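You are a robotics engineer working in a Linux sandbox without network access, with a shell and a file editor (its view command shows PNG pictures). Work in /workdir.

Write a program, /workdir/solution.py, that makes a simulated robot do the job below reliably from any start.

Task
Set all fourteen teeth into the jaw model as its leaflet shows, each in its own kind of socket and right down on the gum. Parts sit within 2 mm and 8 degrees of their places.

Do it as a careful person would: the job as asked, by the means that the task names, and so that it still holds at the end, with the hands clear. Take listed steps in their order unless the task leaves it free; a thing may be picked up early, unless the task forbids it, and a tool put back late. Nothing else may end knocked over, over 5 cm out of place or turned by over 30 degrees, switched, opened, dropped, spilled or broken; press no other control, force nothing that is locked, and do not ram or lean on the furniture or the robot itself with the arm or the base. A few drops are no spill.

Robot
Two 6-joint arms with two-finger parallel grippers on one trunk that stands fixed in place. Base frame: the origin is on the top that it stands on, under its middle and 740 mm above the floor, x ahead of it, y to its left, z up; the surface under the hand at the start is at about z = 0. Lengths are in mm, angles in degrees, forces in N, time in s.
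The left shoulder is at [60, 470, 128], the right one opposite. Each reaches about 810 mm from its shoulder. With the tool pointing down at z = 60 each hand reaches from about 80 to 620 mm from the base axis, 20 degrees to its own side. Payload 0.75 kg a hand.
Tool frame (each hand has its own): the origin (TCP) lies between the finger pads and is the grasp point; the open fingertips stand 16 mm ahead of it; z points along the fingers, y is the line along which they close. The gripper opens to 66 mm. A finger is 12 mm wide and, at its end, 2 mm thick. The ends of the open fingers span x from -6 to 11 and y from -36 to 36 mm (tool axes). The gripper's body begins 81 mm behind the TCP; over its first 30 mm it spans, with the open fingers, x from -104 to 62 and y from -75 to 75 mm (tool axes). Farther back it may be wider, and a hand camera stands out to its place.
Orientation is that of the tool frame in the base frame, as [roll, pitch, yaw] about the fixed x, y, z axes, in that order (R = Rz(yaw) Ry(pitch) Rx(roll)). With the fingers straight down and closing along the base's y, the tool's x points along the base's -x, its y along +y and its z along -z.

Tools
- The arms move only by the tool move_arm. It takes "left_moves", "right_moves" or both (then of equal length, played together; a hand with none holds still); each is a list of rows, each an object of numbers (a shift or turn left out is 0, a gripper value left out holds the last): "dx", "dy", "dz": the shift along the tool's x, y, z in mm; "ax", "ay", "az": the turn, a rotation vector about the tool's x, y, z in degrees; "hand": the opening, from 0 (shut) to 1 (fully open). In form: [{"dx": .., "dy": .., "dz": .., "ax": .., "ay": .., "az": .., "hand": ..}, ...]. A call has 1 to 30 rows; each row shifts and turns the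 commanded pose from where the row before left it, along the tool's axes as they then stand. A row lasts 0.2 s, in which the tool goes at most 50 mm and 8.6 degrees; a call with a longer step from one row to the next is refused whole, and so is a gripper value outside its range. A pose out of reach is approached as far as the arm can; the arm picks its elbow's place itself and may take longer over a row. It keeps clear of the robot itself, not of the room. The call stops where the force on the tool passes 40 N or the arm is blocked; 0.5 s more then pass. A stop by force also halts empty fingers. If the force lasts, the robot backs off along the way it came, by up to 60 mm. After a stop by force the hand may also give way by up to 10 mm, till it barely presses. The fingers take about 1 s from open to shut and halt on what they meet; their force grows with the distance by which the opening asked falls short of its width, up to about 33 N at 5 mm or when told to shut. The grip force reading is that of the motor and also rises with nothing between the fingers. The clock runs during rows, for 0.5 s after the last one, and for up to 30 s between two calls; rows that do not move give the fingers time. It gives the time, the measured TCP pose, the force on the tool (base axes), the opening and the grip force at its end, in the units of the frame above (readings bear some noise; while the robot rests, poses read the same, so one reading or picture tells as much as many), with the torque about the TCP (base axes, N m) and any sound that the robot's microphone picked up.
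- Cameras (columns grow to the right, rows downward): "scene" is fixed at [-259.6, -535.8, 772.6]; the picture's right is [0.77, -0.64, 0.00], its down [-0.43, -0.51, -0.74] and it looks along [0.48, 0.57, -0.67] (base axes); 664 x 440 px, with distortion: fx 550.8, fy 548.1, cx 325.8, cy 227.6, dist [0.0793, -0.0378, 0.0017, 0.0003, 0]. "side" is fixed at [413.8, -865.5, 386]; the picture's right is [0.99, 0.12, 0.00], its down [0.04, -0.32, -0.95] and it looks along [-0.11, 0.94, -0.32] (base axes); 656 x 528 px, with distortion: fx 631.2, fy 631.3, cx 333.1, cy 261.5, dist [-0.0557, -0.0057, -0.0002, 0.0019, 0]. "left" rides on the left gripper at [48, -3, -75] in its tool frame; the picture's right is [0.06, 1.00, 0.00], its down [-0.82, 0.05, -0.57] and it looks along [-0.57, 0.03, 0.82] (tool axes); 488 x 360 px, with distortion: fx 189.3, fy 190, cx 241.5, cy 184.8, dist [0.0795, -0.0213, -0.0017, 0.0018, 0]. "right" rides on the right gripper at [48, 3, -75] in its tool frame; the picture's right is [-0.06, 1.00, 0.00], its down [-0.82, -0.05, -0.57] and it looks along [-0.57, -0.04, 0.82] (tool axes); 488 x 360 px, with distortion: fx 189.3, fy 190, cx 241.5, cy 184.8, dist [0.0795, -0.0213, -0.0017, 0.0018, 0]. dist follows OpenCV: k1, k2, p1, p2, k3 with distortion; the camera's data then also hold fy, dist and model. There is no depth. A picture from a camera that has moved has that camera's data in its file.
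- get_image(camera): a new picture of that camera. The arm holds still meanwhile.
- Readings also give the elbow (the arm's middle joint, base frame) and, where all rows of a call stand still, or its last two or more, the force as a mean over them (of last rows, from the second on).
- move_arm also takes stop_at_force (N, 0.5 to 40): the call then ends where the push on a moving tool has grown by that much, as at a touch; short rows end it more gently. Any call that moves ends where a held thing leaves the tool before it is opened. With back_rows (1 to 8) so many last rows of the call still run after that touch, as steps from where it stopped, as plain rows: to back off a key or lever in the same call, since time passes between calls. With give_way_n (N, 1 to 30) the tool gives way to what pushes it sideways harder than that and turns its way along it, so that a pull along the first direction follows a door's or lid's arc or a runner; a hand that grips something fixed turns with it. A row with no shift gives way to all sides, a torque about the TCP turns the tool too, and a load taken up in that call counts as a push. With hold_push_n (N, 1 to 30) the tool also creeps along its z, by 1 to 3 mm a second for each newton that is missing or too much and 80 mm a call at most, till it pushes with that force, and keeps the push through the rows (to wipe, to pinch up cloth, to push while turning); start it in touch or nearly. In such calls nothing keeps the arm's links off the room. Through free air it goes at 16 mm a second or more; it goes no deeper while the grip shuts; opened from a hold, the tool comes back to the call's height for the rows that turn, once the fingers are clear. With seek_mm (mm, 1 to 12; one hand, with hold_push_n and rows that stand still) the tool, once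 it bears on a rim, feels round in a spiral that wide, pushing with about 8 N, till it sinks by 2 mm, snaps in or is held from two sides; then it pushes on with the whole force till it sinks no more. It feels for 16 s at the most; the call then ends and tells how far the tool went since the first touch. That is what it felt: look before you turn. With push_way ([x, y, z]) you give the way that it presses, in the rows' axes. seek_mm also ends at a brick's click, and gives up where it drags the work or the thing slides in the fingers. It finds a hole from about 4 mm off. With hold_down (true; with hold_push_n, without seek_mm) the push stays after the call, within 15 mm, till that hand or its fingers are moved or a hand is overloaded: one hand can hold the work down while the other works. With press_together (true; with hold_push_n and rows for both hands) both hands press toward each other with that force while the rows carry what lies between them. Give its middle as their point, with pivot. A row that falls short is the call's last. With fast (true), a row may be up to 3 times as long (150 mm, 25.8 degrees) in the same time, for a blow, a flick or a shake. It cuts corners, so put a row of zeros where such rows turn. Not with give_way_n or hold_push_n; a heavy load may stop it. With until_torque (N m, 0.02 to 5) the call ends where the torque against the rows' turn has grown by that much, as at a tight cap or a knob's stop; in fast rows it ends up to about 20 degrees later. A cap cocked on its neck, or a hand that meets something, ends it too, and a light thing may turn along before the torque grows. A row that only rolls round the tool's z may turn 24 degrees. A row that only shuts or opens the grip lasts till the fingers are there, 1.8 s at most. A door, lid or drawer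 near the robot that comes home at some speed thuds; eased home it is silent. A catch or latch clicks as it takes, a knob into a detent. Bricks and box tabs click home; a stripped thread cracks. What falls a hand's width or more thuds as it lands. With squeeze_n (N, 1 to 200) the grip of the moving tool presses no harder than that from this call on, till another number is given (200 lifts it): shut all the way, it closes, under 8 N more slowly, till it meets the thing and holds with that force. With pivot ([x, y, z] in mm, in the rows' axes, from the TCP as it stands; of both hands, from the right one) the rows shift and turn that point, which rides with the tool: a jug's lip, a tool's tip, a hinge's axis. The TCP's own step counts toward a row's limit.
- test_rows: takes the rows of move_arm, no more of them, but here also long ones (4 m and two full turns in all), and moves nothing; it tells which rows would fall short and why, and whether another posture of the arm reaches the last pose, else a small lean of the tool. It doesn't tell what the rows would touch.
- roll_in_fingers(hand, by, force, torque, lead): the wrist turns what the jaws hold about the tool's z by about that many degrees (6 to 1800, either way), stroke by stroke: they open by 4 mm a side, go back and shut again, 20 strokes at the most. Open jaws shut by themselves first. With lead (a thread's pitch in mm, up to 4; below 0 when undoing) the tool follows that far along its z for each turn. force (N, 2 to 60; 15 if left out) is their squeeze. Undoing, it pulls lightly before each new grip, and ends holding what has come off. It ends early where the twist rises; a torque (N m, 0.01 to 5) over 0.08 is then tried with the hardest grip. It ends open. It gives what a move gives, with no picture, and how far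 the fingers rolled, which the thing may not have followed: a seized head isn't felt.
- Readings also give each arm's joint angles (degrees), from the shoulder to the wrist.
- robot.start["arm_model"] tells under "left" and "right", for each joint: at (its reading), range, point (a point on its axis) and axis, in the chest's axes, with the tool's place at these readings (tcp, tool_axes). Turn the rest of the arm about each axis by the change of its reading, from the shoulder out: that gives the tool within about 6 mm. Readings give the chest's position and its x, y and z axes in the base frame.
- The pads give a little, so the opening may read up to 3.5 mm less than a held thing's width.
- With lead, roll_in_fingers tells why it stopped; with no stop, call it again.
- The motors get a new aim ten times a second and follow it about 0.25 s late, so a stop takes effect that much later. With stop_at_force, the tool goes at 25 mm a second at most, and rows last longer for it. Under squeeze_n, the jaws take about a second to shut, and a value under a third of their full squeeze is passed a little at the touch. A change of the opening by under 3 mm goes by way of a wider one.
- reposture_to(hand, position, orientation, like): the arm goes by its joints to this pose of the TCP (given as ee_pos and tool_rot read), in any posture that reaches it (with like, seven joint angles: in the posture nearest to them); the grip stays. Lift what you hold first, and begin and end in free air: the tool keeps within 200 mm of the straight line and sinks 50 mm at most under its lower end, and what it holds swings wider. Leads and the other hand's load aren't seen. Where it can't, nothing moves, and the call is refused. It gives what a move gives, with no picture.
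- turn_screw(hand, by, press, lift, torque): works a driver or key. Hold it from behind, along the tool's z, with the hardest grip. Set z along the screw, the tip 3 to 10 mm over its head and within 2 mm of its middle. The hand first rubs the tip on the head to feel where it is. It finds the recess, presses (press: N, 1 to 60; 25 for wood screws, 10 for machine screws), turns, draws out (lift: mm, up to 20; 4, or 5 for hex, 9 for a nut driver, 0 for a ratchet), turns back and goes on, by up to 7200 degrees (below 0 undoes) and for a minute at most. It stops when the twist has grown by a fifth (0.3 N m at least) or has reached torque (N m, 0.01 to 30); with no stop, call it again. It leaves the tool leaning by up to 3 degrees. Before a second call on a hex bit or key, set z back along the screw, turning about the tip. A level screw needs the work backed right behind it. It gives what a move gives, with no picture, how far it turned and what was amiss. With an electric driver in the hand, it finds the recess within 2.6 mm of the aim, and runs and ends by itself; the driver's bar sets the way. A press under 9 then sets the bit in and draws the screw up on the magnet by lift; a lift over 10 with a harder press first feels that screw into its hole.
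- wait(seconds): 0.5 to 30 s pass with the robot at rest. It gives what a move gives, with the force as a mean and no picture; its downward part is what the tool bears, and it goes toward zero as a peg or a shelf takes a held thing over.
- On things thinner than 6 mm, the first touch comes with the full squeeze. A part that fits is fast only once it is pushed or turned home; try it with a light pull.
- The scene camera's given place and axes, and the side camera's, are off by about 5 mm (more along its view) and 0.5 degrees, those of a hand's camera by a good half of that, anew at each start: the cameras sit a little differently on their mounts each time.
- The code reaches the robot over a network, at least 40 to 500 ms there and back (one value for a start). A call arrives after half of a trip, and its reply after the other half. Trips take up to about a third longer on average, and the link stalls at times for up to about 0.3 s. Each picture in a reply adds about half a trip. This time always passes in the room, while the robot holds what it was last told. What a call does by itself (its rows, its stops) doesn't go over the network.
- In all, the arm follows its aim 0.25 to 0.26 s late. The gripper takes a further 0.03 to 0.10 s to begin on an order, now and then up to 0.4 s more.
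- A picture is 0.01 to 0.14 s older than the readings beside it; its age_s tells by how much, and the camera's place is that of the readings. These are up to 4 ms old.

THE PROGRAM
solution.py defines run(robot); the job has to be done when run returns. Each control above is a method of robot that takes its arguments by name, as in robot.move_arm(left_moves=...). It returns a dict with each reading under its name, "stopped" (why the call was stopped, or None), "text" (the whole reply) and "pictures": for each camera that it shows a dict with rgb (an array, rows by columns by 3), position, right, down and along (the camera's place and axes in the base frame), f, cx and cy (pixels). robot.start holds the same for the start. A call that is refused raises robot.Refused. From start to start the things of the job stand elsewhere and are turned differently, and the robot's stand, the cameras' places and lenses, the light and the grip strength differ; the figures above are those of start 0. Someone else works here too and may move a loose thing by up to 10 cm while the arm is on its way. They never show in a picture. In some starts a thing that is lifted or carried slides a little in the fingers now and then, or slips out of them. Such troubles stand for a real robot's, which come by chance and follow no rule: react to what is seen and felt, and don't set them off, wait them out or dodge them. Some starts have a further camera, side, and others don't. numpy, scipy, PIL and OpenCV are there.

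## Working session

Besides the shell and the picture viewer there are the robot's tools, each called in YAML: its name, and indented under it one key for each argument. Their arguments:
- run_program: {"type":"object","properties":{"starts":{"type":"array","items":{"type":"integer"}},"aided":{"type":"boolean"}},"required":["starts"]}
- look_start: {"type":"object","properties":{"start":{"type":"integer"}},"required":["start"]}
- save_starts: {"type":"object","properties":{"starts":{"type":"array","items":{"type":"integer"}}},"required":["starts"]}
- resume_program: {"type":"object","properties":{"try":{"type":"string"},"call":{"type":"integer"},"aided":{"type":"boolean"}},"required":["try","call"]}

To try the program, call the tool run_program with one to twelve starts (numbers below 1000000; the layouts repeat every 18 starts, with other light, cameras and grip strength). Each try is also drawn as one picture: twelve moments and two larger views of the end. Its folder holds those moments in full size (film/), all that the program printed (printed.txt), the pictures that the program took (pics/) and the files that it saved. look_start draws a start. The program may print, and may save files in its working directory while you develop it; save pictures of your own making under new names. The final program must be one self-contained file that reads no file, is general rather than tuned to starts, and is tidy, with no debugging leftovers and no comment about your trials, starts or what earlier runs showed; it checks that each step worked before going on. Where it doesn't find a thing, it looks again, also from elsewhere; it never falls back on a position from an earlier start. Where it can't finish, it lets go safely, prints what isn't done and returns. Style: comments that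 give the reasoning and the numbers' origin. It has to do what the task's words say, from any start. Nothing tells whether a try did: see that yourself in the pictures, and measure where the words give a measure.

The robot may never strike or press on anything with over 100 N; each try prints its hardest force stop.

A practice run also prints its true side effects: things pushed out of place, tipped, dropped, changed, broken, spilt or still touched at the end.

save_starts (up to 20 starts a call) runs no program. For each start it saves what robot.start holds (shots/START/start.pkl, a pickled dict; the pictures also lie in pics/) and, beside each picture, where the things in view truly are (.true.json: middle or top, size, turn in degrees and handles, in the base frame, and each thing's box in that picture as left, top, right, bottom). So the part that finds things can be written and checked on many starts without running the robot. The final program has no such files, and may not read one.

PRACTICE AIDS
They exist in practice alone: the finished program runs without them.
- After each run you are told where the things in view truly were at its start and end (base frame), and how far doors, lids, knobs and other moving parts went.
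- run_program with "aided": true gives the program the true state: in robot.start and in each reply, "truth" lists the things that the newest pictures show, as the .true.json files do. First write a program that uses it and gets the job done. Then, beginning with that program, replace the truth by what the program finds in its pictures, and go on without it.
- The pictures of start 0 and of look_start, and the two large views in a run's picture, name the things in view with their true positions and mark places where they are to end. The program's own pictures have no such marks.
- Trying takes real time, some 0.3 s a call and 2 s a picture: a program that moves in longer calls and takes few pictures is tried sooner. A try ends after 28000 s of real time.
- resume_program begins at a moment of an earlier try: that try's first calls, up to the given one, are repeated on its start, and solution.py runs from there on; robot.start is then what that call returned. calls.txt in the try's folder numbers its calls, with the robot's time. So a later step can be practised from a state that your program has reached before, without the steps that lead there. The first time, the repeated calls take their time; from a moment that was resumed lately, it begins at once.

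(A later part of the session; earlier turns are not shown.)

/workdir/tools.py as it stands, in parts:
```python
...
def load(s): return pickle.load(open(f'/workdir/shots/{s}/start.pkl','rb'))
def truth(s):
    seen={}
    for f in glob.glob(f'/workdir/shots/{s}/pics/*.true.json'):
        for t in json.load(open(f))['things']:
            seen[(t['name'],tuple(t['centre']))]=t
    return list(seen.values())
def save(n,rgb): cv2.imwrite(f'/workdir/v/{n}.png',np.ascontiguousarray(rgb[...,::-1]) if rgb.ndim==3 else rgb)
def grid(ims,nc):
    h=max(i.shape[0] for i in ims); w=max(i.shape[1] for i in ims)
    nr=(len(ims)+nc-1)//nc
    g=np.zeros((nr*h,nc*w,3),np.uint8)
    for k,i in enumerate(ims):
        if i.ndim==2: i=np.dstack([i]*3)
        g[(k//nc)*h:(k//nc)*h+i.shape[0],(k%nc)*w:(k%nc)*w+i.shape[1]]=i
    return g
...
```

```bash
cd /workdir; cat src/e_arm.py src/f_calib.py
```

```text
# -------------------------------------------------------------------- arms

def read_pose(reply, side):
    tool = pose(reply[side + "_ee_pos"])
    tool[:3, :3] = Rotation.from_euler("xyz", reply[side + "_tool_rot"], degrees=True).as_matrix()
    return tool


class Arm:
    """One arm, steered in joint angles.

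    Three sets of angles are kept apart: aim (what the motors were told), read
    (what they report) and joints (read plus the calibrated zero errors)."""

    # Friction makes a joint rest short of its aim; on turning back, the aim has
    # to cross this much dead band before the joint follows (measured in free air).
    SLACK = np.array([0.2, 1.1, 0.8, 0.3, 0.45, 0.4])
    ROW_MM, ROW_DEGREES = 40, 8      # a little under the limits of one row

    def __init__(self, robot, side):
        self.robot, self.side = robot, side
        self.take_readings(robot.start)
        self.aim = self.read.copy()
        self.heading = np.zeros(6)      # the way each joint was last driven
        self.bias = np.zeros(6)         # the middle of its dead band: aim minus read
        self.zero = np.zeros(6)
        self.mount = (inverse(read_pose(robot.start, side))
                      @ stated_camera(robot.start["pictures"][side]))

    def take_readings(self, reply):
        self.reply = reply
        self.read = solve_joints(self.side, read_pose(reply, self.side))
        self.opening = reply[self.side + "_width"]
        self.force = np.array(reply[self.side + "_force"])

    @property
    def joints(self):
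        return self.read + self.zero

    @property
    def tool(self):
        return forward(self.side, self.joints)

    def rows_between(self, start, end, row_mm):
        count = 1
        while True:
            poses = [forward(self.side, q) for q in np.linspace(start, end, count + 1)]
            steps = np.array([offset(a, b) for a, b in zip(poses, poses[1:])])
            excess = max(np.linalg.norm(steps[:, :3], axis=1).max() / row_mm,
                         np.linalg.norm(steps[:, 3:], axis=1).max() / self.ROW_DEGREES)
            if excess <= 1:
                return [dict(zip(("dx", "dy", "dz", "ax", "ay", "az"), map(float, s))) for s in steps]
            count = int(np.ceil(count * excess))

    def play(self, rows, **options):
        for first in range(0, len(rows), 30):
            reply = self.robot.move_arm(**{self.side + "_moves": rows[first:first + 30]}, **options)
            self.take_readings(reply)
            if reply["stopped"] or any("out of reach" in key for key in reply):
                self.aim, self.heading = self.read.copy(), np.zeros(6)
                raise Trouble(f"the {self.side} arm stopped: {reply['stopped'] or 'out of reach'}")

    def send(self, aims, row_mm=ROW_MM, **options):
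        rows = [row for a, b in zip([self.aim] + aims, aims) for row in self.rows_between(a, b, row_mm)]
        self.aim = aims[-1]
        self.play(rows, **options)

    def aims_for(self, waypoints):
        """Aims that lead each joint through the waypoints by its friction."""
        aims, here = [], self.joints
        for there in waypoints:
            heading = np.where(np.abs(there - here) > 0.02, np.sign(there - here), self.heading)
            lead = self.bias + heading * self.SLACK / 2 - self.zero
            if np.any(heading != self.heading):
                aims.append(here + lead)
            aims.append(there + lead)
            here, self.heading = there, heading
        return aims

    def follow(self, waypoints, row_mm=ROW_MM, learn=0.5):
        """Go through these joint angles; in free air, learn from where it ends."""
        moved = np.abs(waypoints[-1] - self.joints) + np.ptp(waypoints, axis=0) > 0.25
        self.send(self.aims_for(waypoints), row_mm)
        self.bias += learn * moved * np.clip(waypoints[-1] - self.joints, -1, 1)

    def slopes(self, joints, point):
        """How far a point of the tool moves for a degree of each joint."""
        here = carry(forward(self.side, joints), point)
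        return np.array([carry(forward(self.side, joints + 0.01 * e), point) - here
                         for e in np.eye(6)]).T / 0.01

    def stroke(self, tool, point, rise):
        """Waypoints on which a point of the tool comes straight down to its place.

        Small steps end at random within a joint's stick and slip, but a joint
        that slides in steadily stops within about 0.15 degrees. So every joint
        gets a run-up, and elbow and wrist cancel what that adds sideways."""
        goal = solve_joints(self.side, tool)
        run = goal - solve_joints(self.side, shifted(tool, (0, 0, rise)))
        run[0], run[1], run[5] = 0.3, max(run[1], 0.05 * rise), 0.8
        slopes = self.slopes(goal, point)
        run[2:5] += np.linalg.lstsq(slopes[:, 2:5], [0, 0, -rise] - slopes @ run, rcond=0.05)[0]
        return [goal - part * run for part in (1, 0.75, 0.5, 0.3, 0.12, 0)]

    def grip(self, opening, **options):
        self.play([{"hand": float(np.clip(opening / 66, 0, 1))}], **options)

    def look(self):
        data = self.robot.get_image(camera=self.side)["pictures"][self.side]
        picture = Picture(data, self.tool @ self.mount)
        Fingers(self.opening).hide_in(picture, self.tool)
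        return picture


def calibrate(arms, sightings, jaw, mounts):
    """Find the joints' zero errors, the cameras' mounts and the jaw's place.

    A sighting holds an arm, its read angles and its camera's pose in the jaw's
    frame. mounts are the cameras' poses as measured against the fingers."""
    zero_spread = np.array([1.2, 0.5, 0.5, 3, 3, 3])      # degrees, as the arms come
    mount_spread = np.array([0.4, 0.4, 0.3, 0.2, 0.2, 0.1])
    sighting_spread = np.array([0.7, 0.7, 0.7, 0.2, 0.2, 0.2])

    def unpack(values):
        parts = dict(zip(arms, values[3:].reshape(len(arms), 2, 6)))
        return (jaw @ on_table(*values[:3]),
                {arm: part[0] * zero_spread for arm, part in parts.items()},
                {arm: mounts[arm] @ pose(*(part[1] * mount_spread).reshape(2, 3))
                 for arm, part in parts.items()})

    def errors(values):
        place, zero, mount = unpack(values)
        misses = np.array([offset(forward(arm.side, read + zero[arm]) @ mount[arm], place @ camera)
                           for arm, read, camera in sightings]) / sighting_spread
        # A sighting that fits none of the others is damped instead of believed.
        misses /= (1 + np.mean(misses ** 2, 1, keepdims=True) / 6) ** 0.4
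        return np.r_[values[:3] / 20, values[3:], misses.ravel()]

    jaw, zero, mount = unpack(least_squares(errors, np.zeros(3 + 12 * len(arms)), max_nfev=15).x)
    for arm in arms:
        arm.zero, arm.mount = zero[arm], mount[arm]
    return jaw
```

```bash
cd /workdir; cat expbase.py rec.py solution.py; cat tools.py
```

```text
exec(''.join(open(f'/workdir/src/{n}.py').read() for n in('a_head','b_picture','c_shapes','d_find','e_arm','f_calib')))
import dev,pickle
from rec import Rec
np.set_printoptions(precision=2,suppress=True,linewidth=200)
def ok(arm,T,z=54): return dev.okpose(arm.side,T,z) is not None
def travel(arm,T):
    A=arm.tool
    for lift in(0,40,80,120):
        way=[]
        if lift:
            for X in(A,T):
                X=X.copy(); X[2,3]=max(X[2,3],70+lift); X[:2,3]+=(SHOULDER[arm.side][:2]-X[:2,3])*.05; way.append(X)
        qs=[solve_joints(arm.side,X) for X in way+[T]]
        if all(ok(arm,forward(arm.side,q),52) for a,b in zip([arm.joints]+qs,qs) for q in np.linspace(a,b,12)[1:]): arm.follow(qs); return True
    return False
def line(arm,T,n=3,**k):
    A=arm.tool; d=offset(A,T); arm.follow([solve_joints(arm.side,A@pose(d[:3]*f,d[3:]*f)) for f in np.arange(1,n+1)/n],**k)
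def setup(robot,sides=('left','right')):
    arms={s:Arm(robot,s) for s in SHOULDER}; mounts={}; park={s:tool_pose((230,480 if s=='left' else -480,200)) for s in arms}
    for s,a in arms.items():
        T=a.tool; T[:2,3]+=(SHOULDER[s][:2]-T[:2,3])*.1; a.follow([solve_joints(s,T),solve_joints(s,park[s])])
        p=a.look(); p.unmask(); f=Fit(p,Fingers(a.opening),a.tool,(4,4,4,.35,.35,.35),(20,20,12,8,4,2,2),pivot=p.camera); a.mount=mounts[a]=inverse(f.pose)@p.camera; print('fingers',f.share,a.mount[:3,3])
    d=robot.get_image(camera='scene')['pictures']['scene']; sc,jaw=search_jaw(Picture(d,stated_camera(d)),(300,0),260,np.arange(0,360,6)); print('scene jaw',sc,jaw[:2,3],yaw_of(jaw))
    rng=np.random.default_rng(1); S=[]
    for s in sides:
        a=arms[s]; n=0
        for _ in range(9000):
            c=jaw[:3,3]+[0,0,20]; T=tool_pose(np.r_[c[:2]+rng.uniform(-110,110,2)+[0,60 if s=='left' else -60],rng.uniform(85,170)],rng.uniform(-180,180),rng.uniform(-35,35),rng.uniform(-20,20))
            d=c-carry(T,(48,0,-75))
            if (T[:3,:3]@[-.3,0,.95])@unit(d)<.93 or not ok(a,T,65) or not travel(a,T): continue
            p=a.look(); sc,g=search_jaw(p,jaw[:2,3],40,yaw_of(jaw)+np.arange(-9,10,3)); f=Fit(p,JAW,g,(8,8,8,4,4,4),(14,14,10,8,5,3,2,2),pivot=shifted(g,(0,0,37)))
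            print(s,round(sc,2),round(f.share,2),round(f.count),f.doubt,offset(jaw,f.pose))
            if f.share>.6: S.append((a,a.read,inverse(f.pose)@p.camera)); jaw=calibrate(list(arms.values()),S,jaw,mounts); n+=1
            if n==6: break
        travel(a,park[s])
    print('jaw',jaw[:2,3],yaw_of(jaw),[a.zero for a in arms.values()])
    return arms,jaw,park
def tr(robot,name,near):
    ts=[t for t in robot.log[-1][2].get('truth',[]) if t['name'].startswith(name)]
    if not ts: return None
    t=min(ts,key=lambda t:np.linalg.norm(np.array(t['centre'][:2])-near[:2])); return t['centre'],t['yaw'],t['tilt']
import pickle, numpy as np
class Rec:
    """records every call; can replay the first n of an earlier record"""
    def __init__(s,robot,replay=None,n=0):
        s.r=robot; s.old=pickle.load(open(replay,'rb')) if replay else None; s.n=n
        s.start=s.old[0][2] if replay else robot.start; s.log=[('start',{},s.start)]
        s.Refused=robot.Refused if robot else type('Refused',(Exception,),{})
    def __getattr__(s,name):
        def call(**kw):
            k=len(s.log)
            if s.old and k<=s.n:
                if k>=len(s.old): raise SystemExit('end of record')
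                if s.old[k][0]!=name: raise SystemExit(f'replay diverged at {k}: {s.old[k][0]} vs {name}')
                r=s.old[k][2]
            else:
                try: r=getattr(s.r,name)(**kw)
                except s.Refused as e: r=('refused',str(e))
            s.log.append((name,kw,r))
            if isinstance(r,tuple): raise s.Refused(r[1])
            return r
        return call
    def save(s): pickle.dump(s.log,open('rec.pkl','wb'))
import sys; sys.path.insert(0,'/workdir')
from expbase import *
def run(robot):
    robot=Rec(robot); out=[]
    try: go(robot,out)
    finally: robot.save(); pickle.dump(out,open('out.pkl','wb'))
def go(robot,out):
    arms,jaw,park=setup(robot); print('calls',len(robot.log)); free=list(JAW.sockets); rng=np.random.default_rng(0); done=set()
    for side,a in arms.items():
      for kind in KINDS:
        best=None
        if kind in done or (side=='left' and len(done)>=2): continue
        for t in robot.start['truth']:
            if not t['name'].startswith(kind.name) or t['tilt']: continue
            for f1 in(0,180):
                G=tool_pose((0,0,kind.grip_height-5),f1,0)@pose((-2.5,0,-16)); P=on_table(*t['centre'][:2],t['yaw'])
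                if not(ok(a,P@G,10) and ok(a,shifted(P@G,(0,0,80)),10)): continue
                for i,(k,S) in enumerate(free):
                    for f2 in(0,180):
                        S2=jaw@S@on_table(0,0,f2,-16)
                        if k is kind and ok(a,S2@G,10) and ok(a,shifted(S2@G,(0,0,55)),10):
                            c=-solve_joints(side,S2@G)[2]-solve_joints(side,P@G)[2]*.3
                            if best is None or c<best[0]: best=(c,t,P,G,i,S@on_table(0,0,f2))
        if best is None: continue
        done.add(kind)
        _,t,P,G,i,S=best; free.pop(i); print('=====',side,kind.name,t['centre'],t['yaw'])
        a.grip(2*kind.half_width[1]+14); TIP=np.array([2.5,0,16])
        if not travel(a,shifted(P@G,(0,0,70))): print('no way'); continue
        a.follow(a.stroke(shifted(P@G,(0,0,38)),TIP,25),learn=.7)
        p=a.look(); fs=[Fit(p,kind,shifted(P,(x,y,0)),(6,6,1,.5,.5,3),(8,6,4,3,2,2)) for x in(-6,0,6) for y in(-6,0,6)]; f=max(fs,key=lambda f:f.share)
        print('look',round(f.share,2),offset(P,f.pose),f.doubt); P=f.pose
        if f.share<.7: continue
        a.follow(a.stroke(P@G,TIP,30),learn=.7); print(' down',offset(P@G,a.tool))
        p=a.look(); f=Fit(p,kind,P,(2,2,1,.5,.5,2),(5,3,2,2)); print('around',round(f.share,2),offset(inverse(G),inverse(a.tool)@f.pose),f.doubt); H0=inverse(a.tool)@f.pose
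        a.grip(0); line(a,shifted(a.tool,(0,0,85)),row_mm=25)
        H=H0; W=jaw@S
        def see(n):
            nonlocal H,W
            p=a.look(); p.unmask(); fs=[Fit(p,kind,a.tool@H@pose((0,0,24))@pose(turn=(0,t,0))@pose((0,0,-24)),(.7,1,.7,2,4,3),(3,2,2),pivot=a.tool@H@pose((0,0,24))) for t in(0,-6,6)]; f=max(fs,key=lambda f:f.share); H=inverse(a.tool)@f.pose
            if n: print('inhand',round(f.share,2),offset(H0,H),a.opening,tr(robot,kind.name,W[:3,3]))
            if n<2: return
            Fingers(a.opening).hide_in(p,a.tool); p.hide(carry(f.pose,kind.points))
            for k,s in JAW.sockets:
                if not any(s is s2 for _,s2 in free) and np.linalg.norm(s[:3,3]-S[:3,3])>1: p.hide(carry(jaw@s,k.crown-[0,0,18]))
            f=Fit(p,JAW,W@inverse(S),(2,2,1,.4,.4,.6),(6,4,3,2,2),pivot=W); print('jaw',round(f.share,2),round(f.count),f.change); W=f.pose@S
        see(1)
        if not travel(a,shifted(W@inverse(H),(0,0,45))): print('no way 2'); return
        a.follow(a.stroke(shifted(W,(0,0,8))@inverse(H),H[:3,3],25),learn=.7); see(2)
        a.follow(a.stroke(shifted(W,(0,0,5))@inverse(H),H[:3,3],16),learn=.5)
        for k in range(13):
            off=np.r_[rng.uniform(-2.6,2.6,2),0]*(k<12); yaw=rng.uniform(-3,3)*(k<12); T=W@on_table(off[0],off[1],yaw)@inverse(H)
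            way=a.stroke(T,H[:3,3],16); sl=a.slopes(way[-1],H[:3,3]); aims=a.aims_for(way); d=np.zeros(6); d[[1,3,4]]=np.linalg.solve(sl[:,[1,3,4]],[0,0,-9])
            base=aims[-1]+d; a.send(aims+[aims[-1]+d*f for f in(.33,.66,1)]); o1=offset(W,a.tool@H); F1=a.force; o2=o3=None
            base=base-a.heading*a.SLACK/2*[1,0,0,1,1,1]; N=np.linalg.inv(sl[:2,3:5])
            def ring(rs):
                aims=[]
                for j,r in enumerate(rs):
                    x=base.copy(); x[3:5]+=N@(r*np.array([np.cos(j*np.pi/3),np.sin(j*np.pi/3)])); aims.append(x)
                a.send(aims+[base]); return offset(W,a.tool@H)
            if o1[2]>-3.5:
                o2=ring([2.5]*12)
                if o2[2]>-3.5: o3=ring([4.5]*12)
            print('  try',off[:2],round(yaw,1),'->',o1[[0,1,2,5]],F1[2],None if o2 is None else o2[:3],None if o3 is None else o3[:3]); out.append((kind.name,off,yaw,o1,o2,o3))
            if k==12: break
            a.follow([solve_joints(side,shifted(a.tool,(0,0,z))) for z in(8,16)],8,learn=0)
            if o2 is not None or k%4==3: see(1+(k%4==3))
        if offset(W,a.tool@H)[2]>-3.5: print('NOT IN'); return
        a.grip(2*kind.half_width[1]+8); a.follow([solve_joints(side,shifted(a.tool,(0,0,z))) for z in(15,40)],15); p=a.look(); print('after',tr(robot,kind.name,W[:3,3]))
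        f=Fit(p,kind,W@pose((0,0,-18)),(1,1,3,1,1,2),(4,3,2,2)); print('seat',f.share,offset(W,f.pose),f.doubt)
        a.grip(0); T=W@pose((0,0,kind.height-18))@tool_pose((0,0,0),0 if G[0,0]<0 else 180)@pose((-2.5,0,-16)); way=a.stroke(T,TIP,16); aims=a.aims_for(way); a.send(aims+[aims[-1]+[0,x,x*.5,0,0,0] for x in(.4,.8,1.2)]); print('press',offset(T,a.tool),a.force,a.reply['text'][-150:] if 'sound' in a.reply['text'] else '')
        a.follow([solve_joints(side,shifted(a.tool,(0,0,z))) for z in(10,25)],15); a.grip(35); p=a.look(); print('after push',tr(robot,kind.name,W[:3,3]))
        f=Fit(p,kind,W@pose((0,0,-18)),(1,1,3,1,1,2),(4,3,2,2)); print('seat',f.share,offset(W,f.pose),f.doubt)
      travel(a,park[side])
import pickle, json, numpy as np, cv2, glob, os
def load(s): return pickle.load(open(f'/workdir/shots/{s}/start.pkl','rb'))
def truth(s):
    seen={}
    for f in glob.glob(f'/workdir/shots/{s}/pics/*.true.json'):
        for t in json.load(open(f))['things']:
            seen[(t['name'],tuple(t['centre']))]=t
    return list(seen.values())
def save(n,rgb): cv2.imwrite(f'/workdir/v/{n}.png',np.ascontiguousarray(rgb[...,::-1]) if rgb.ndim==3 else rgb)
def grid(ims,nc):
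    h=max(i.shape[0] for i in ims); w=max(i.shape[1] for i in ims)
    nr=(len(ims)+nc-1)//nc
    g=np.zeros((nr*h,nc*w,3),np.uint8)
    for k,i in enumerate(ims):
        if i.ndim==2: i=np.dstack([i]*3)
        g[(k//nc)*h:(k//nc)*h+i.shape[0],(k%nc)*w:(k%nc)*w+i.shape[1]]=i
    return g
from kin import *
def camT(p):
    T=np.eye(4); T[:3,:3]=Rot.from_matrix(np.array([p['right'],p['down'],p['along']]).T).as_matrix(); T[:3,3]=p['position']; return T
def proj(p,T,X):
    c=(X-T[:3,3])@T[:3,:3]; z=np.maximum(c[...,2],1e-3); x=c[...,0]/z; y=c[...,1]/z; k1,k2,p1,p2,_=p['dist']
    r2=np.minimum(x*x+y*y,3.2); k=1+k1*r2+k2*r2*r2
    return np.stack([p['f']*(x*k+2*p1*x*y+p2*(r2+2*x*x))+p['cx'],p['fy']*(y*k+p1*(r2+2*y*y)+2*p2*x*y)+p['cy']],-1)
def rays(p,T,uv):
    K=np.array([[p['f'],0,p['cx']],[0,p['fy'],p['cy']],[0,0,1]])
    n=cv2.undistortPointsIter(np.array(uv,float).reshape(-1,1,2),K,np.array(p['dist'],float),None,None,(3,50,1e-9)).reshape(-1,2)
    return np.c_[n,np.ones(len(n))]@T[:3,:3].T
def onplane(p,T,uv,z):
    d=rays(p,T,uv); return T[:3,3]+d*((z-T[2,3])/d[:,2])[:,None]
def zrot(yaw,p=(0,0,0)):
    T=np.eye(4); T[:3,:3]=rv([0,0,np.radians(yaw)]); T[:3,3]=p; return T
def rect(p,T,z,x0,x1,y0,y1,s):
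    X,Y=np.meshgrid(np.arange(x0,x1,1/s),np.arange(y1,y0,-1/s))
    uv=proj(p,T,np.dstack([X,Y,np.full_like(X,z)])).astype(np.float32)
    return cv2.remap(p['rgb'],uv[...,0],uv[...,1],cv2.INTER_CUBIC)
```

```bash
cd /workdir; cat runs/011_start13/printed.txt; cat dev.py; ls runs
```

```text
fingers 0.9594704184249719 [ 45.31  -3.39 -73.7 ]
fingers 0.9770702172019303 [ 45.51   3.35 -76.02]
scene jaw 0.9480158 [320.   8.] -84.00000000000003
left 0.52 0.47 162 [0.32 0.32 0.32 0.15 0.13 0.13] [-13.65   0.21   2.45  -3.51   0.43 -17.27]
left 0.68 0.39 103 [0.16 0.1  0.23 0.37 0.28 0.08] [ -3.57  -5.1    6.05  -4.66   2.86 -13.13]
left 0.74 0.91 277 [0.07 0.07 0.15 0.2  0.16 0.05] [  4.05 -11.78   1.92   0.67   0.3   -4.98]
left 0.69 0.44 150 [0.23 0.11 0.28 0.19 0.13 0.11] [-21.56  10.46  13.99  -5.07   2.27 -11.31]
left 0.89 0.95 351 [0.04 0.1  0.12 0.11 0.08 0.06] [ 0.06 -2.24  0.09 -0.08  0.31 -0.1 ]
left 0.83 0.92 307 [0.06 0.05 0.13 0.14 0.09 0.06] [-1.19  0.95 -1.13  0.49  0.14  0.05]
left 0.77 0.92 299 [0.09 0.07 0.09 0.1  0.15 0.05] [-0.62 -0.45 -0.78  0.24  0.19 -0.1 ]
left 0.76 0.95 296 [0.04 0.05 0.11 0.12 0.1  0.05] [ 0.14 -0.31  0.7   0.07  0.11  0.08]
left 0.87 0.36 136 [0.21 0.12 0.36 0.24 0.16 0.15] [-11.4    1.93   8.28  -8.06   0.41 -10.78]
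left 0.81 0.96 302 [0.05 0.06 0.16 0.12 0.12 0.05] [-0.26 -0.36 -0.18 -0.19  0.1  -0.09]
right 0.79 0.97 344 [0.11 0.12 0.2  0.12 0.1  0.07] [ 3.56 12.38  2.68  2.13 -1.02 -1.92]
right 0.69 0.98 319 [0.11 0.09 0.2  0.11 0.11 0.07] [ 0.74  1.4  -0.13  0.29 -0.18 -0.06]
right 0.72 0.91 279 [0.09 0.07 0.09 0.1  0.14 0.06] [-1.78  0.59 -0.28  0.01  0.27  0.09]
right 0.58 0.43 132 [0.15 0.4  0.29 0.19 0.31 0.16] [ 3.88  1.34 -2.87 -3.06 10.11  6.57]
right 0.66 0.95 289 [0.06 0.05 0.11 0.1  0.07 0.05] [-0.29 -0.61 -0.24  0.    0.13 -0.11]
right 0.57 0.94 294 [0.08 0.19 0.14 0.08 0.09 0.08] [ 0.3   0.63 -0.33  0.31  0.   -0.25]
right 0.8 0.91 297 [0.08 0.07 0.17 0.17 0.19 0.06] [-0.31  0.34 -0.34 -0.09  0.23  0.13]
jaw [307.12   5.34] -87.3612485531586 [array([ 0.42, -0.09,  0.24, -0.47, -0.05, -1.32]), array([-0.92, -0.38,  0.31,  2.68, -0.47, -3.78])]
calls 44
===== left molar [146.0, 116.0, 21.0] -173.0
look 0.95 [-0.01  0.26 -0.34 -0.16  0.11 -0.38] [0.24 0.23 0.26 0.47 0.49 0.7 ]
 down [0.89 0.13 0.24 0.08 0.1  0.01]
around 0.87 [ 1.61 -0.35  0.74  0.09 -0.28  0.45] [0.12 0.16 0.13 0.34 0.29 0.46]
inhand 0.85 [ 0.47  0.63  0.44  0.08 -0.27 -0.19] 27.1 ([153.0, 52.0, 21.0], 64.0, 0)
inhand 0.93 [ 0.18  0.3   0.87 -0.4   0.52 -1.57] 27.1 ([318.0, 76.0, 67.0], -165.0, 0)
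jaw 0.85 114 [ 0.55 -1.   -0.55  0.37  0.02  0.18]
  try [ 0.71 -1.2 ] -2.8 -> [ 1.01 -0.29 -7.89 -2.43] 3.0 None None
  try [-2.51  1.63] 2.5 -> [-2.66  2.96  0.47  2.75] 14.8 [-3.1   4.96  0.57] [-3.07  5.65  0.37]
inhand 0.91 [-0.34  0.12  1.2  -1.17  1.71  0.5 ] 27.1 ([322.0, 74.0, 70.0], -161.0, 1)
  try [0.55 1.19] 0.3 -> [ 0.94 -0.06 -9.35  0.43] 1.5 None None
  try [2.26 1.64] -3.0 -> [ 2.68  2.35  0.14 -2.95] 16.6 [-0.35  0.29 -8.85] None
inhand 0.91 [ 1.   -0.19  1.48 -1.52 -1.04 -0.98] 27.1 ([318.0, 78.0, 60.0], -166.0, 4)
jaw 0.83 105 [ 0.04  0.23 -0.09  0.1  -0.1   0.06]
  try [ 1.86 -2.43] 1.4 -> [ 0.45 -0.8  -1.13  1.54] 14.5 [-3.01 -0.86 -3.32] [-5.53 -3.03 -7.2 ]
inhand 0.9 [  5.92   0.07   3.04  -0.72 -14.47  -0.93] 27.1 ([320.0, 81.0, 63.0], -162.0, 27)
  try [-1.69  1.89] 0.2 -> [-4.33 -2.44 -7.87  0.57] 10.3 None None
  try [-1.04 -0.4 ] -2.8 -> [-5.56 -3.06 -7.65 -2.4 ] 7.2 None None
  try [-1.95  0.89] 0.9 -> [-7.37  1.02 -4.38  1.33] 9.9 None None
inhand 0.77 [ 0.25  0.23  4.95 -0.87 -4.66  1.54] 27.1 ([320.0, 79.0, 68.0], -163.0, 43)
jaw 0.88 132 [ 1.88 -3.01 -0.11 -0.    0.01  1.41]
  try [ 0.6 -0.6] 3.0 -> [-1.66 -1.07 -7.55  2.96] 7.2 None None
  try [2.5  0.96] 0.9 -> [  1.78   0.12 -10.06   0.89] 4.5 None None
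  try [ 0.98 -0.58] -2.2 -> [  1.42  -1.35 -10.54  -2.21] 3.9 None None
  try [1.15 0.13] -1.1 -> [  1.45  -1.68 -10.84  -1.3 ] 3.6 None None
inhand 0.78 [-1.09 -0.43  5.7  -2.31 -2.23  2.82] 27.1 ([308.0, 81.0, 62.0], -166.0, 72)
jaw 0.78 91 [0.03 0.07 0.31 0.06 0.1  0.03]
  try [-0.  0.] 0.0 -> [  0.74  -1.73 -11.2   -0.28] 4.9 None None
after ([311.0, 79.0, 50.0], -115.0, 85)
seat 0.6849356571721196 [ -1.38   0.34 -16.98   0.26  -1.33   2.89] [0.4  0.4  0.32 0.85 0.89 0.76]
press [ 0.25  0.6  -9.27 -1.12  0.28  0.04] [-5.1  7.3 25.4] 
after push ([310.0, 79.0, 50.0], -111.0, 84)
seat 0.690564441991183 [ -0.43   0.15 -16.94   0.17  -0.62   2.54] [0.43 0.4  0.43 0.85 0.9  0.84]
===== left premolar [346.0, 304.0, 21.0] 131.0
look 0.94 [ 1.55 -0.65  0.65 -0.03 -0.5   1.2 ] [0.19 0.18 0.47 0.34 0.35 1.33]
 down [ 0.55 -0.76 -0.73  0.09 -0.07 -0.31]
around 0.89 [ 0.86  0.85 -0.6   0.18 -0.   -1.32] [0.14 0.13 0.24 0.27 0.3  0.97]
inhand 0.92 [ 0.31 -0.65  0.5   0.14 -0.47 -0.51] 21.8 ([442.0, 151.0, 21.0], 165.0, 0)
inhand 0.81 [-5.11 -1.86  2.7  -2.72 14.52  1.54] 21.8 ([289.0, 63.0, 77.0], -153.0, 13)
jaw 0.88 111 [ 1.17 -3.09  0.17  0.03  0.02  1.5 ]
  try [-0.74  0.37] -1.1 -> [ -1.12  -2.67 -16.63  -0.76] 10.1 None None
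  try [ 0.49 -0.84] -0.7 -> [ -8.33  -5.64 -17.96   0.22] 10.5 None None
  try [ 2.03 -1.42] 0.7 -> [ -7.04  -6.16 -17.96   1.48] 9.9 None None
  try [-2.16  1.73] 1.7 -> [-11.55  -2.27 -17.88   2.3 ] 9.6 None None
inhand 0.55 [-10.27  -3.65   6.26  -7.06  28.51  -2.39] 21.8 ([307.0, 83.0, 53.0], -140.0, 72)
jaw 0.69 77 [-0.16 -0.33  0.23  0.11  0.22  0.23]
  try [-1.36  1.96] -2.6 -> [ -8.88  -0.89 -14.92  -1.78] 13.3 None None
  try [-0.85 -1.82] -0.3 -> [-10.36  -4.41 -14.84   0.77] 14.0 None None
  try [ 1.54 -1.4 ] -2.7 -> [ -6.97  -4.59 -14.71  -1.58] 15.0 None None
  try [-0.5  -1.57] -2.5 -> [ -9.26  -5.02 -14.83  -1.17] 13.6 None None
inhand 0.63 [-8.26 -3.64  6.46 -7.98 29.25 -5.77] 21.8 ([306.0, 86.0, 53.0], -134.0, 65)
jaw 0.53 46 [-0.4  -0.07 -0.26  0.02  0.08 -0.07]
  try [ 0.42 -1.05] 1.0 -> [ -7.32  -4.59 -13.35   2.01] 17.4 None None
  try [-1.56  2.3 ] -0.8 -> [-10.1    0.16 -13.15   0.45] 16.7 None None
  try [-2.05  0.67] 2.6 -> [-10.09  -1.79 -13.49   3.71] 15.6 None None
  try [-0.31  2.36] -0.0 -> [ -8.97  -0.56 -13.47   0.85] 16.9 None None
inhand 0.61 [-8.06 -3.58  7.04 -7.7  30.13 -4.52] 21.8 ([312.0, 83.0, 54.0], -127.0, 65)
jaw 0.62 69 [ 1.55 -0.1  -0.28  0.01  0.24  0.15]
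  try [-0.  0.] 0.0 -> [ -8.12  -3.09 -12.37   1.24] 19.0 None None
after ([301.0, 77.0, 46.0], -162.0, 78)
seat 0.5963652058081081 [  0.78  -0.98 -19.06  -3.92  -3.12   5.41] [0.32 0.22 0.42 0.53 0.57 0.96]
press [ 4.93  0.01  3.09  0.23  0.2  -0.33] [-1.7  1.1 24.7] 
after push ([301.0, 76.0, 46.0], -165.0, 78)
seat 0.6161091689477165 [ -1.72   0.43 -19.35  -1.09  -2.55   0.02] [0.34 0.38 0.65 0.75 0.59 1.59]
===== right incisor [182.0, -211.0, 23.0] 8.0
look 0.91 [ 0.59 -0.14  0.52 -0.05  0.46 -0.27] [0.24 0.18 0.6  0.39 0.35 1.46]
 down [-0.44 -0.58 -0.1   0.15  0.35 -0.1 ]
around 0.89 [-0.42 -0.7  -0.96 -0.1   0.22  1.55] [0.18 0.12 0.34 0.29 0.33 1.04]
inhand 0.91 [ 0.51  0.27  1.15 -0.36 -0.47 -0.38] 15.2 ([165.0, -47.0, 23.0], 112.0, 0)
inhand 0.92 [ 0.84  0.08  1.8  -0.69 -0.41 -1.35] 15.2 ([248.0, -22.0, 66.0], 121.0, 1)
jaw 0.83 119 [ 0.97 -0.85  0.44 -0.2  -0.09  1.58]
  try [ 2.33 -0.21] 1.5 -> [ 1.69 -1.11  0.21  1.6 ] 13.8 [ 2.33 -2.2  -0.  ] [ 1.99 -1.93 -1.64]
inhand 0.91 [ 1.27  0.34  3.02 -0.34 -2.9  -1.44] 15.2 ([248.0, -20.0, 72.0], 125.0, 2)
  try [-0.01  0.15] 1.7 -> [ -2.24  -0.18 -11.08   1.41] 1.4 None None
  try [-0.44  1.22] 1.3 -> [-2.31  0.3  -8.81  0.93] 1.6 None None
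  try [ 2.25 -2.  ] 1.4 -> [ 2.16 -3.54 -0.44  1.21] 15.9 [ 3.2  -4.29 -0.87] [ 3.08 -3.65 -1.69]
inhand 0.81 [ 0.55  0.49  4.05  0.5  -1.25 -1.  ] 15.5 ([249.0, -18.0, 69.0], 126.0, 2)
jaw 0.84 126 [-0.5  -0.14 -0.42 -0.12  0.31 -0.12]
  try [2.22 2.43] -2.9 -> [ 2.48  0.57 -0.29 -3.11] 14.7 [ 3.59 -0.93 -0.71] [ 2.32  0.32 -1.33]
inhand 0.9 [ 1.12  0.52  5.5   0.24 -3.29 -1.19] 15.5 ([246.0, -22.0, 68.0], 121.0, 1)
  try [1.89 2.5 ] 2.7 -> [2.32 0.4  0.14 2.71] 16.3 [ 2.79  0.01 -0.03] [ 0.5  -0.26 -2.09]
inhand 0.86 [  3.44   0.53   7.87   0.46 -10.71  -2.65] 15.5 ([247.0, -23.0, 68.0], 126.0, 6)
  try [-1.83  2.46] 2.3 -> [ -2.15  -0.29 -10.36   1.82] 3.3 None None
  try [ 1.68 -0.1 ] -1.6 -> [ -0.95  -0.79 -10.39  -1.75] 6.2 None None
inhand 0.8 [ 2.44  0.91  8.23  1.47 -7.3  -1.08] 15.5 ([248.0, -21.0, 55.0], 124.0, 6)
jaw 0.79 95 [ 0.04 -0.36  0.36  0.21  0.01  0.04]
  try [1.57 2.2 ] -1.4 -> [ -1.96   0.35 -11.84  -1.56] 4.3 None None
  try [ 0.2 -0.3] 2.6 -> [ -0.92  -0.04 -11.3    2.46] 6.6 None None
  try [-2.39  1.21] 0.7 -> [ -2.46   0.71 -11.62   0.79] 2.9 None None
  try [-2.45  1.14] -2.9 -> [ -2.56   0.74 -11.81  -2.38] 5.2 None None
inhand 0.8 [ 2.94  0.56  8.74  0.42 -7.77  0.35] 15.5 ([249.0, -24.0, 55.0], 122.0, 0)
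jaw 0.81 95 [-0.78  0.82 -0.15 -0.07  0.23  0.32]
  try [0. 0.] 0.0 -> [ -1.07  -0.6  -11.27   0.05] 4.8 None None
after ([249.0, -24.0, 42.0], 124.0, 0)
seat 0.8616387431719057 [ -1.11   0.16 -16.95   0.23   0.38  -0.3 ] [0.21 0.29 0.57 0.6  0.47 1.31]
press [-0.51  1.58 -1.3  -0.63  0.13 -0.21] [ 1.8  2.4 17.2] 
after push ([249.0, -24.0, 42.0], 124.0, 0)
seat 0.9065976888444701 [ -2.45  -0.02 -16.59  -0.04   2.37  -0.25] [0.28 0.29 0.93 0.51 0.52 1.46]
import numpy as np, pickle
from kin import *
def down(p,yaw=0,tilt=0):
    """tool down; yaw about base z (0: tool x along -x); tilt about tool y (+: camera side goes up)"""
    T=np.eye(4); T[:3,:3]=rv([0,0,np.radians(yaw)])@np.diag([-1.,1,-1])@rv([0,np.radians(tilt),0]); T[:3,3]=p; return T
def rows_to(A,B,smm=30,sdeg=7,n=None):
    d=B[:3,3]-A[:3,3]; w=Rot.from_matrix(A[:3,:3].T@B[:3,:3]).as_rotvec()
    n=n or max(1,int(np.ceil(max(np.linalg.norm(d)/smm,np.degrees(np.linalg.norm(w))/sdeg))))
    rows=[];R=A[:3,:3]
    for i in range(n):
        s=R.T@d/n; a=np.degrees(w/n)
        rows.append(dict(dx=s[0],dy=s[1],dz=s[2],ax=a[0],ay=a[1],az=a[2])); R=R@rv(w/n)
    return [{k:float(v) for k,v in r.items()} for r in rows]
class Dev:
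    def __init__(s,robot):
        s.r=robot; s.last=robot.start; s.log=[]; s.cmd={h:rpose(robot.start,h) for h in('left','right')}
        s.K={h:Kin(robot.start,h) for h in s.cmd} if 'arm_model' in robot.start else None
        s.log.append(dict(kind='start',r=robot.start))
    def rows(s,h,rows,**kw):
        for i in range(0,len(rows),30):
            part=rows[i:i+30]
            r=s.r.move_arm(**{h+'_moves':part},**kw); s.last=r
            for row in part: s.cmd[h]=step(s.cmd[h],row)
            s.log.append(dict(kind='move',h=h,rows=part,kw=kw,cmd=s.cmd[h].copy(),r=r))
            if r['stopped']: print('STOPPED',r['stopped'],r['text']); break
        return r
    def goto(s,h,T,smm=30,sdeg=7,**kw): return s.rows(h,rows_to(s.cmd[h],T,smm,sdeg),**kw)
    def hand(s,h,v,**kw): return s.rows(h,[dict(hand=v)],**kw)
    def pic(s,c,tag=''):
        r=s.r.get_image(camera=c); s.log.append(dict(kind='pic',c=c,tag=tag,p=r['pictures'][c],truth=r.get('truth'),r=s.last,cmd={k:v.copy() for k,v in s.cmd.items()})); return r['pictures'][c]
    def save(s): pickle.dump(s.log,open('log.pkl','wb'))
    def show(s,h,tag=''):
        r=s.last; print(tag,r['time_s'],'cmd',s.cmd[h][:3,3].round(1),'at',r[h+'_ee_pos'],r[h+'_tool_rot'],'F',r[h+'_force'],'w',r[h+'_width'],r[h+'_gripper_force'],r['stopped'])
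SH={'left':np.array([60,470,128.]),'right':np.array([60,-470,128.])}; L1,L2,L3=305.94,300.,199.7; BEND=np.arctan2(60,300)
def Rz(a): c,s=np.cos(a),np.sin(a); return np.array([[c,-s,0],[s,c,0],[0,0,1]])
def Ry(a): c,s=np.cos(a),np.sin(a); return np.array([[c,0,s],[0,1,0],[-s,0,c]])
def fk(h,q):
    R=Rz(q[0]); el=SH[h]+R@Ry(q[1]+BEND)@[0,0,L1]; R=R@Ry(q[1]+q[2]); w=el+R[:,2]*L2; R=R@Rz(q[3])@Ry(q[4])@Rz(q[5])
    T=np.eye(4); T[:3,:3]=R; T[:3,3]=w+R[:,2]*L3; return T
def ik(h,T):
    w=T[:3,3]-L3*T[:3,2]-SH[h]; d=np.linalg.norm(w)
    if d>L1+L2-.01: return None
    q1=np.arctan2(w[1],w[0]); a=np.arccos(w[2]/d); b=np.arccos((L1*L1+d*d-L2*L2)/(2*L1*d)); c=np.arccos((L2*L2+d*d-L1*L1)/(2*L2*d))
    q2=a-b-BEND; q3=a+c-q2; W=(Rz(q1)@Ry(q2+q3)).T@T[:3,:3]
    return np.array([q1,q2,q3,np.arctan2(W[1,2],W[0,2]),np.arccos(W[2,2]),np.arctan2(W[2,1],-W[2,0])])
LO=np.radians([-170,-95,35,-110,18,-168]); HI=np.radians([170,66,165,110,120,168])
HP=np.array([[x,y,z] for x,y,z in [(a,b,16) for a in(-6,11) for b in(-36,36)]+[(a,b,-45) for a in(-28,28) for b in(-72,72)]+[(a,b,-75) for a in(-28,28) for b in(-76,76)]+[(a,b,c) for a,c in((-106,-98),(-115,-122),(62,-85),(53,-73)) for b in(-22,22)]])
def okpose(h,T,zmin=54):
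    q=ik(h,T)
    if q is None or (q<LO).any() or (q>HI).any(): return None
    P=HP@T[:3,:3].T+T[:3,3]; P=np.vstack([P,T[:3,3]-T[:3,2]*180+[45,0,0]])
    if P[:,2].min()<zmin or (P[:,0]>465+.5*P[:,2]).any() or (np.hypot(P[:,0],P[:,1])<75).any(): return None
    w=T[:3,3]-T[:3,2]*180
    if np.hypot(*w[:2])<110: return None
    if (P[:,1]<-290).any() and P[:,2].min()<70 and P[P[:,2].argmin(),1]<-290: return None
    return q
def jrows(h,A,qb):
    qa=ik(h,A); n=1
    while True:
        Ts=[A]+[fk(h,qa+(qb-qa)*(i+1)/n) for i in range(n)]; rows=[]
        for a,b in zip(Ts,Ts[1:]):
            D=np.linalg.inv(a)@b; rows.append(np.r_[D[:3,3],np.degrees(Rot.from_matrix(D[:3,:3]).as_rotvec())])
        rows=np.array(rows); m=max(np.linalg.norm(rows[:,:3],axis=1).max()/40,np.linalg.norm(rows[:,3:],axis=1).max()/8)
        if m<=1: break
        n=max(n+1,int(np.ceil(n*m)))
    return [dict(zip(('dx','dy','dz','ax','ay','az'),map(float,r))) for r in rows],Ts
def safego(D,h,T):
    q=ik(h,T); A=D.cmd[h]
    for lift in (0,40,80,120):
        way=[]
        if lift:
            for X in (A,T):
                X=X.copy(); X[2,3]=max(X[2,3],60+lift); X[:2,3]+=(SH[h][:2]-X[:2,3])*.05; way.append(X)
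        way.append(T)
        if any(ik(h,X) is None for X in way): continue
        rows=[];c=A;good=True
        for X in way:
            r,Ts=jrows(h,c,ik(h,X)); rows+=r; c=X; good&=all(okpose(h,t,52) is not None for t in Ts[1:])
        if good:
            r=D.rows(h,rows)
            if any('reach' in k for k in r): print('SHORT',r['text'][-400:]); D.cmd[h]=rpose(r,h)
            return True
    return False
def lean(p,yaw,tx,ty):
    T=down(p,yaw,ty); T[:3,:3]=T[:3,:3]@rv([np.radians(tx),0,0]); return T
002_start10
003_start0
004_start4
005_start4
006_start17
006_start2
006_start3
007_start1
007_start10
007_start12
007_start5
008_start4
009_start4
009_start9
010_start22
010_start27
010_start41
011_start13
011_start4
011_start5
```

View /workdir/start0/pics/000_scene.png

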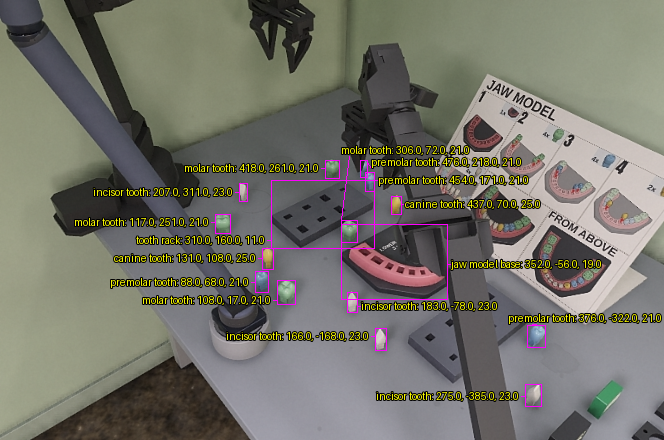

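```bash
cd /workdir; cat > t2.py <<'E'
from tools import *
ims=[]
for f in sorted(glob.glob('runs/00[67]*/log.pkl')):
    L=pickle.load(open(f,'rb'))
    for e in L:
        if e['kind']=='pic' and e['c']=='scene': ims.append(e['p']['rgb']); break
for f in sorted(glob.glob('runs/011*/rec.pkl'))[:2]:
    L=pickle.load(open(f,'rb'))
    ims+=[r['pictures']['scene']['rgb'] for n,k,r in L if k.get('camera')=='scene'][:1]
print([i.shape for i in ims]); save('a',grid(ims,3))
for s in range(18):
    print(s,[(t['name'],t['centre'],t.get('yaw')) for t in truth(s) if 'tooth' not in t['name'] or 'rack' in t['name']])
E
python3 t2.py; cat runs/011_start4/calls.txt | head -5
```

```text
[(440, 664, 3), (440, 664, 3), (440, 664, 3), (440, 664, 3), (440, 664, 3), (440, 664, 3), (440, 664, 3), (440, 664, 3), (440, 664, 3)]
0 [('jaw model base', [352.0, -56.0, 19.0], -2.0), ('tooth rack', [310.0, 160.0, 11.0], -90.0)]
1 [('jaw model base', [298.0, 34.0, 19.0], -91.0), ('tooth rack', [310.0, -190.0, 11.0], -90.0)]
2 [('jaw model base', [303.0, 10.0, 19.0], -90.0), ('driver module', [355.0, -405.0, 21.0], 0.0)]
3 [('jaw model base', [303.0, 10.0, 19.0], -90.0), ('tooth rack', [310.0, -190.0, 11.0], -90.0)]
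4 [('jaw model base', [304.0, -8.0, 19.0], -92.0), ('tooth rack', [310.0, -190.0, 11.0], -90.0)]
5 [('jaw model base', [303.0, 10.0, 19.0], -90.0), ('driver module', [355.0, -405.0, 21.0], 0.0)]
6 [('jaw model base', [321.0, 10.0, 19.0], -91.0), ('tooth rack', [310.0, -190.0, 11.0], -90.0)]
7 [('jaw model base', [303.0, 110.0, 19.0], -90.0), ('tooth rack', [310.0, -90.0, 11.0], -90.0)]
8 [('jaw model base', [310.0, 24.0, 19.0], -89.0), ('tooth rack', [321.0, -194.0, 11.0], -67.0)]
9 [('jaw model base', [303.0, 22.0, 19.0], -90.0), ('tooth rack', [310.0, -190.0, 11.0], -90.0)]
10 [('jaw model base', [305.0, 17.0, 19.0], -96.0), ('tooth rack', [310.0, 210.0, 11.0], -90.0)]
11 [('jaw model base', [273.0, 4.0, 19.0], -88.0), ('tooth rack', [310.0, 210.0, 11.0], -90.0)]
12 [('jaw model base', [266.0, 31.0, 19.0], -89.0), ('lens holder', [428.0, -480.0, 5.0], -89.0)]
13 [('jaw model base', [304.0, 5.0, 19.0], -87.0), ('tooth rack', [310.0, -190.0, 11.0], -90.0)]
14 [('jaw model base', [170.0, 60.0, 19.0], -80.0), ('tooth rack', [310.0, -140.0, 11.0], -90.0)]
15 [('jaw model base', [303.0, 10.0, 19.0], -90.0), ('tooth rack', [310.0, -190.0, 11.0], -90.0)]
16 [('jaw model base', [291.0, -4.0, 19.0], 172.0), ('tooth rack', [310.0, -190.0, 11.0], -90.0)]
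17 [('jaw model base', [261.0, -7.0, 19.0], -91.0), ('lens holder', [378.0, -530.0, 5.0], -89.0)]
1 3.6 s move_arm
2 3.8 s get_image
3 7.3 s move_arm
4 7.5 s get_image
5 7.7 s get_image
```

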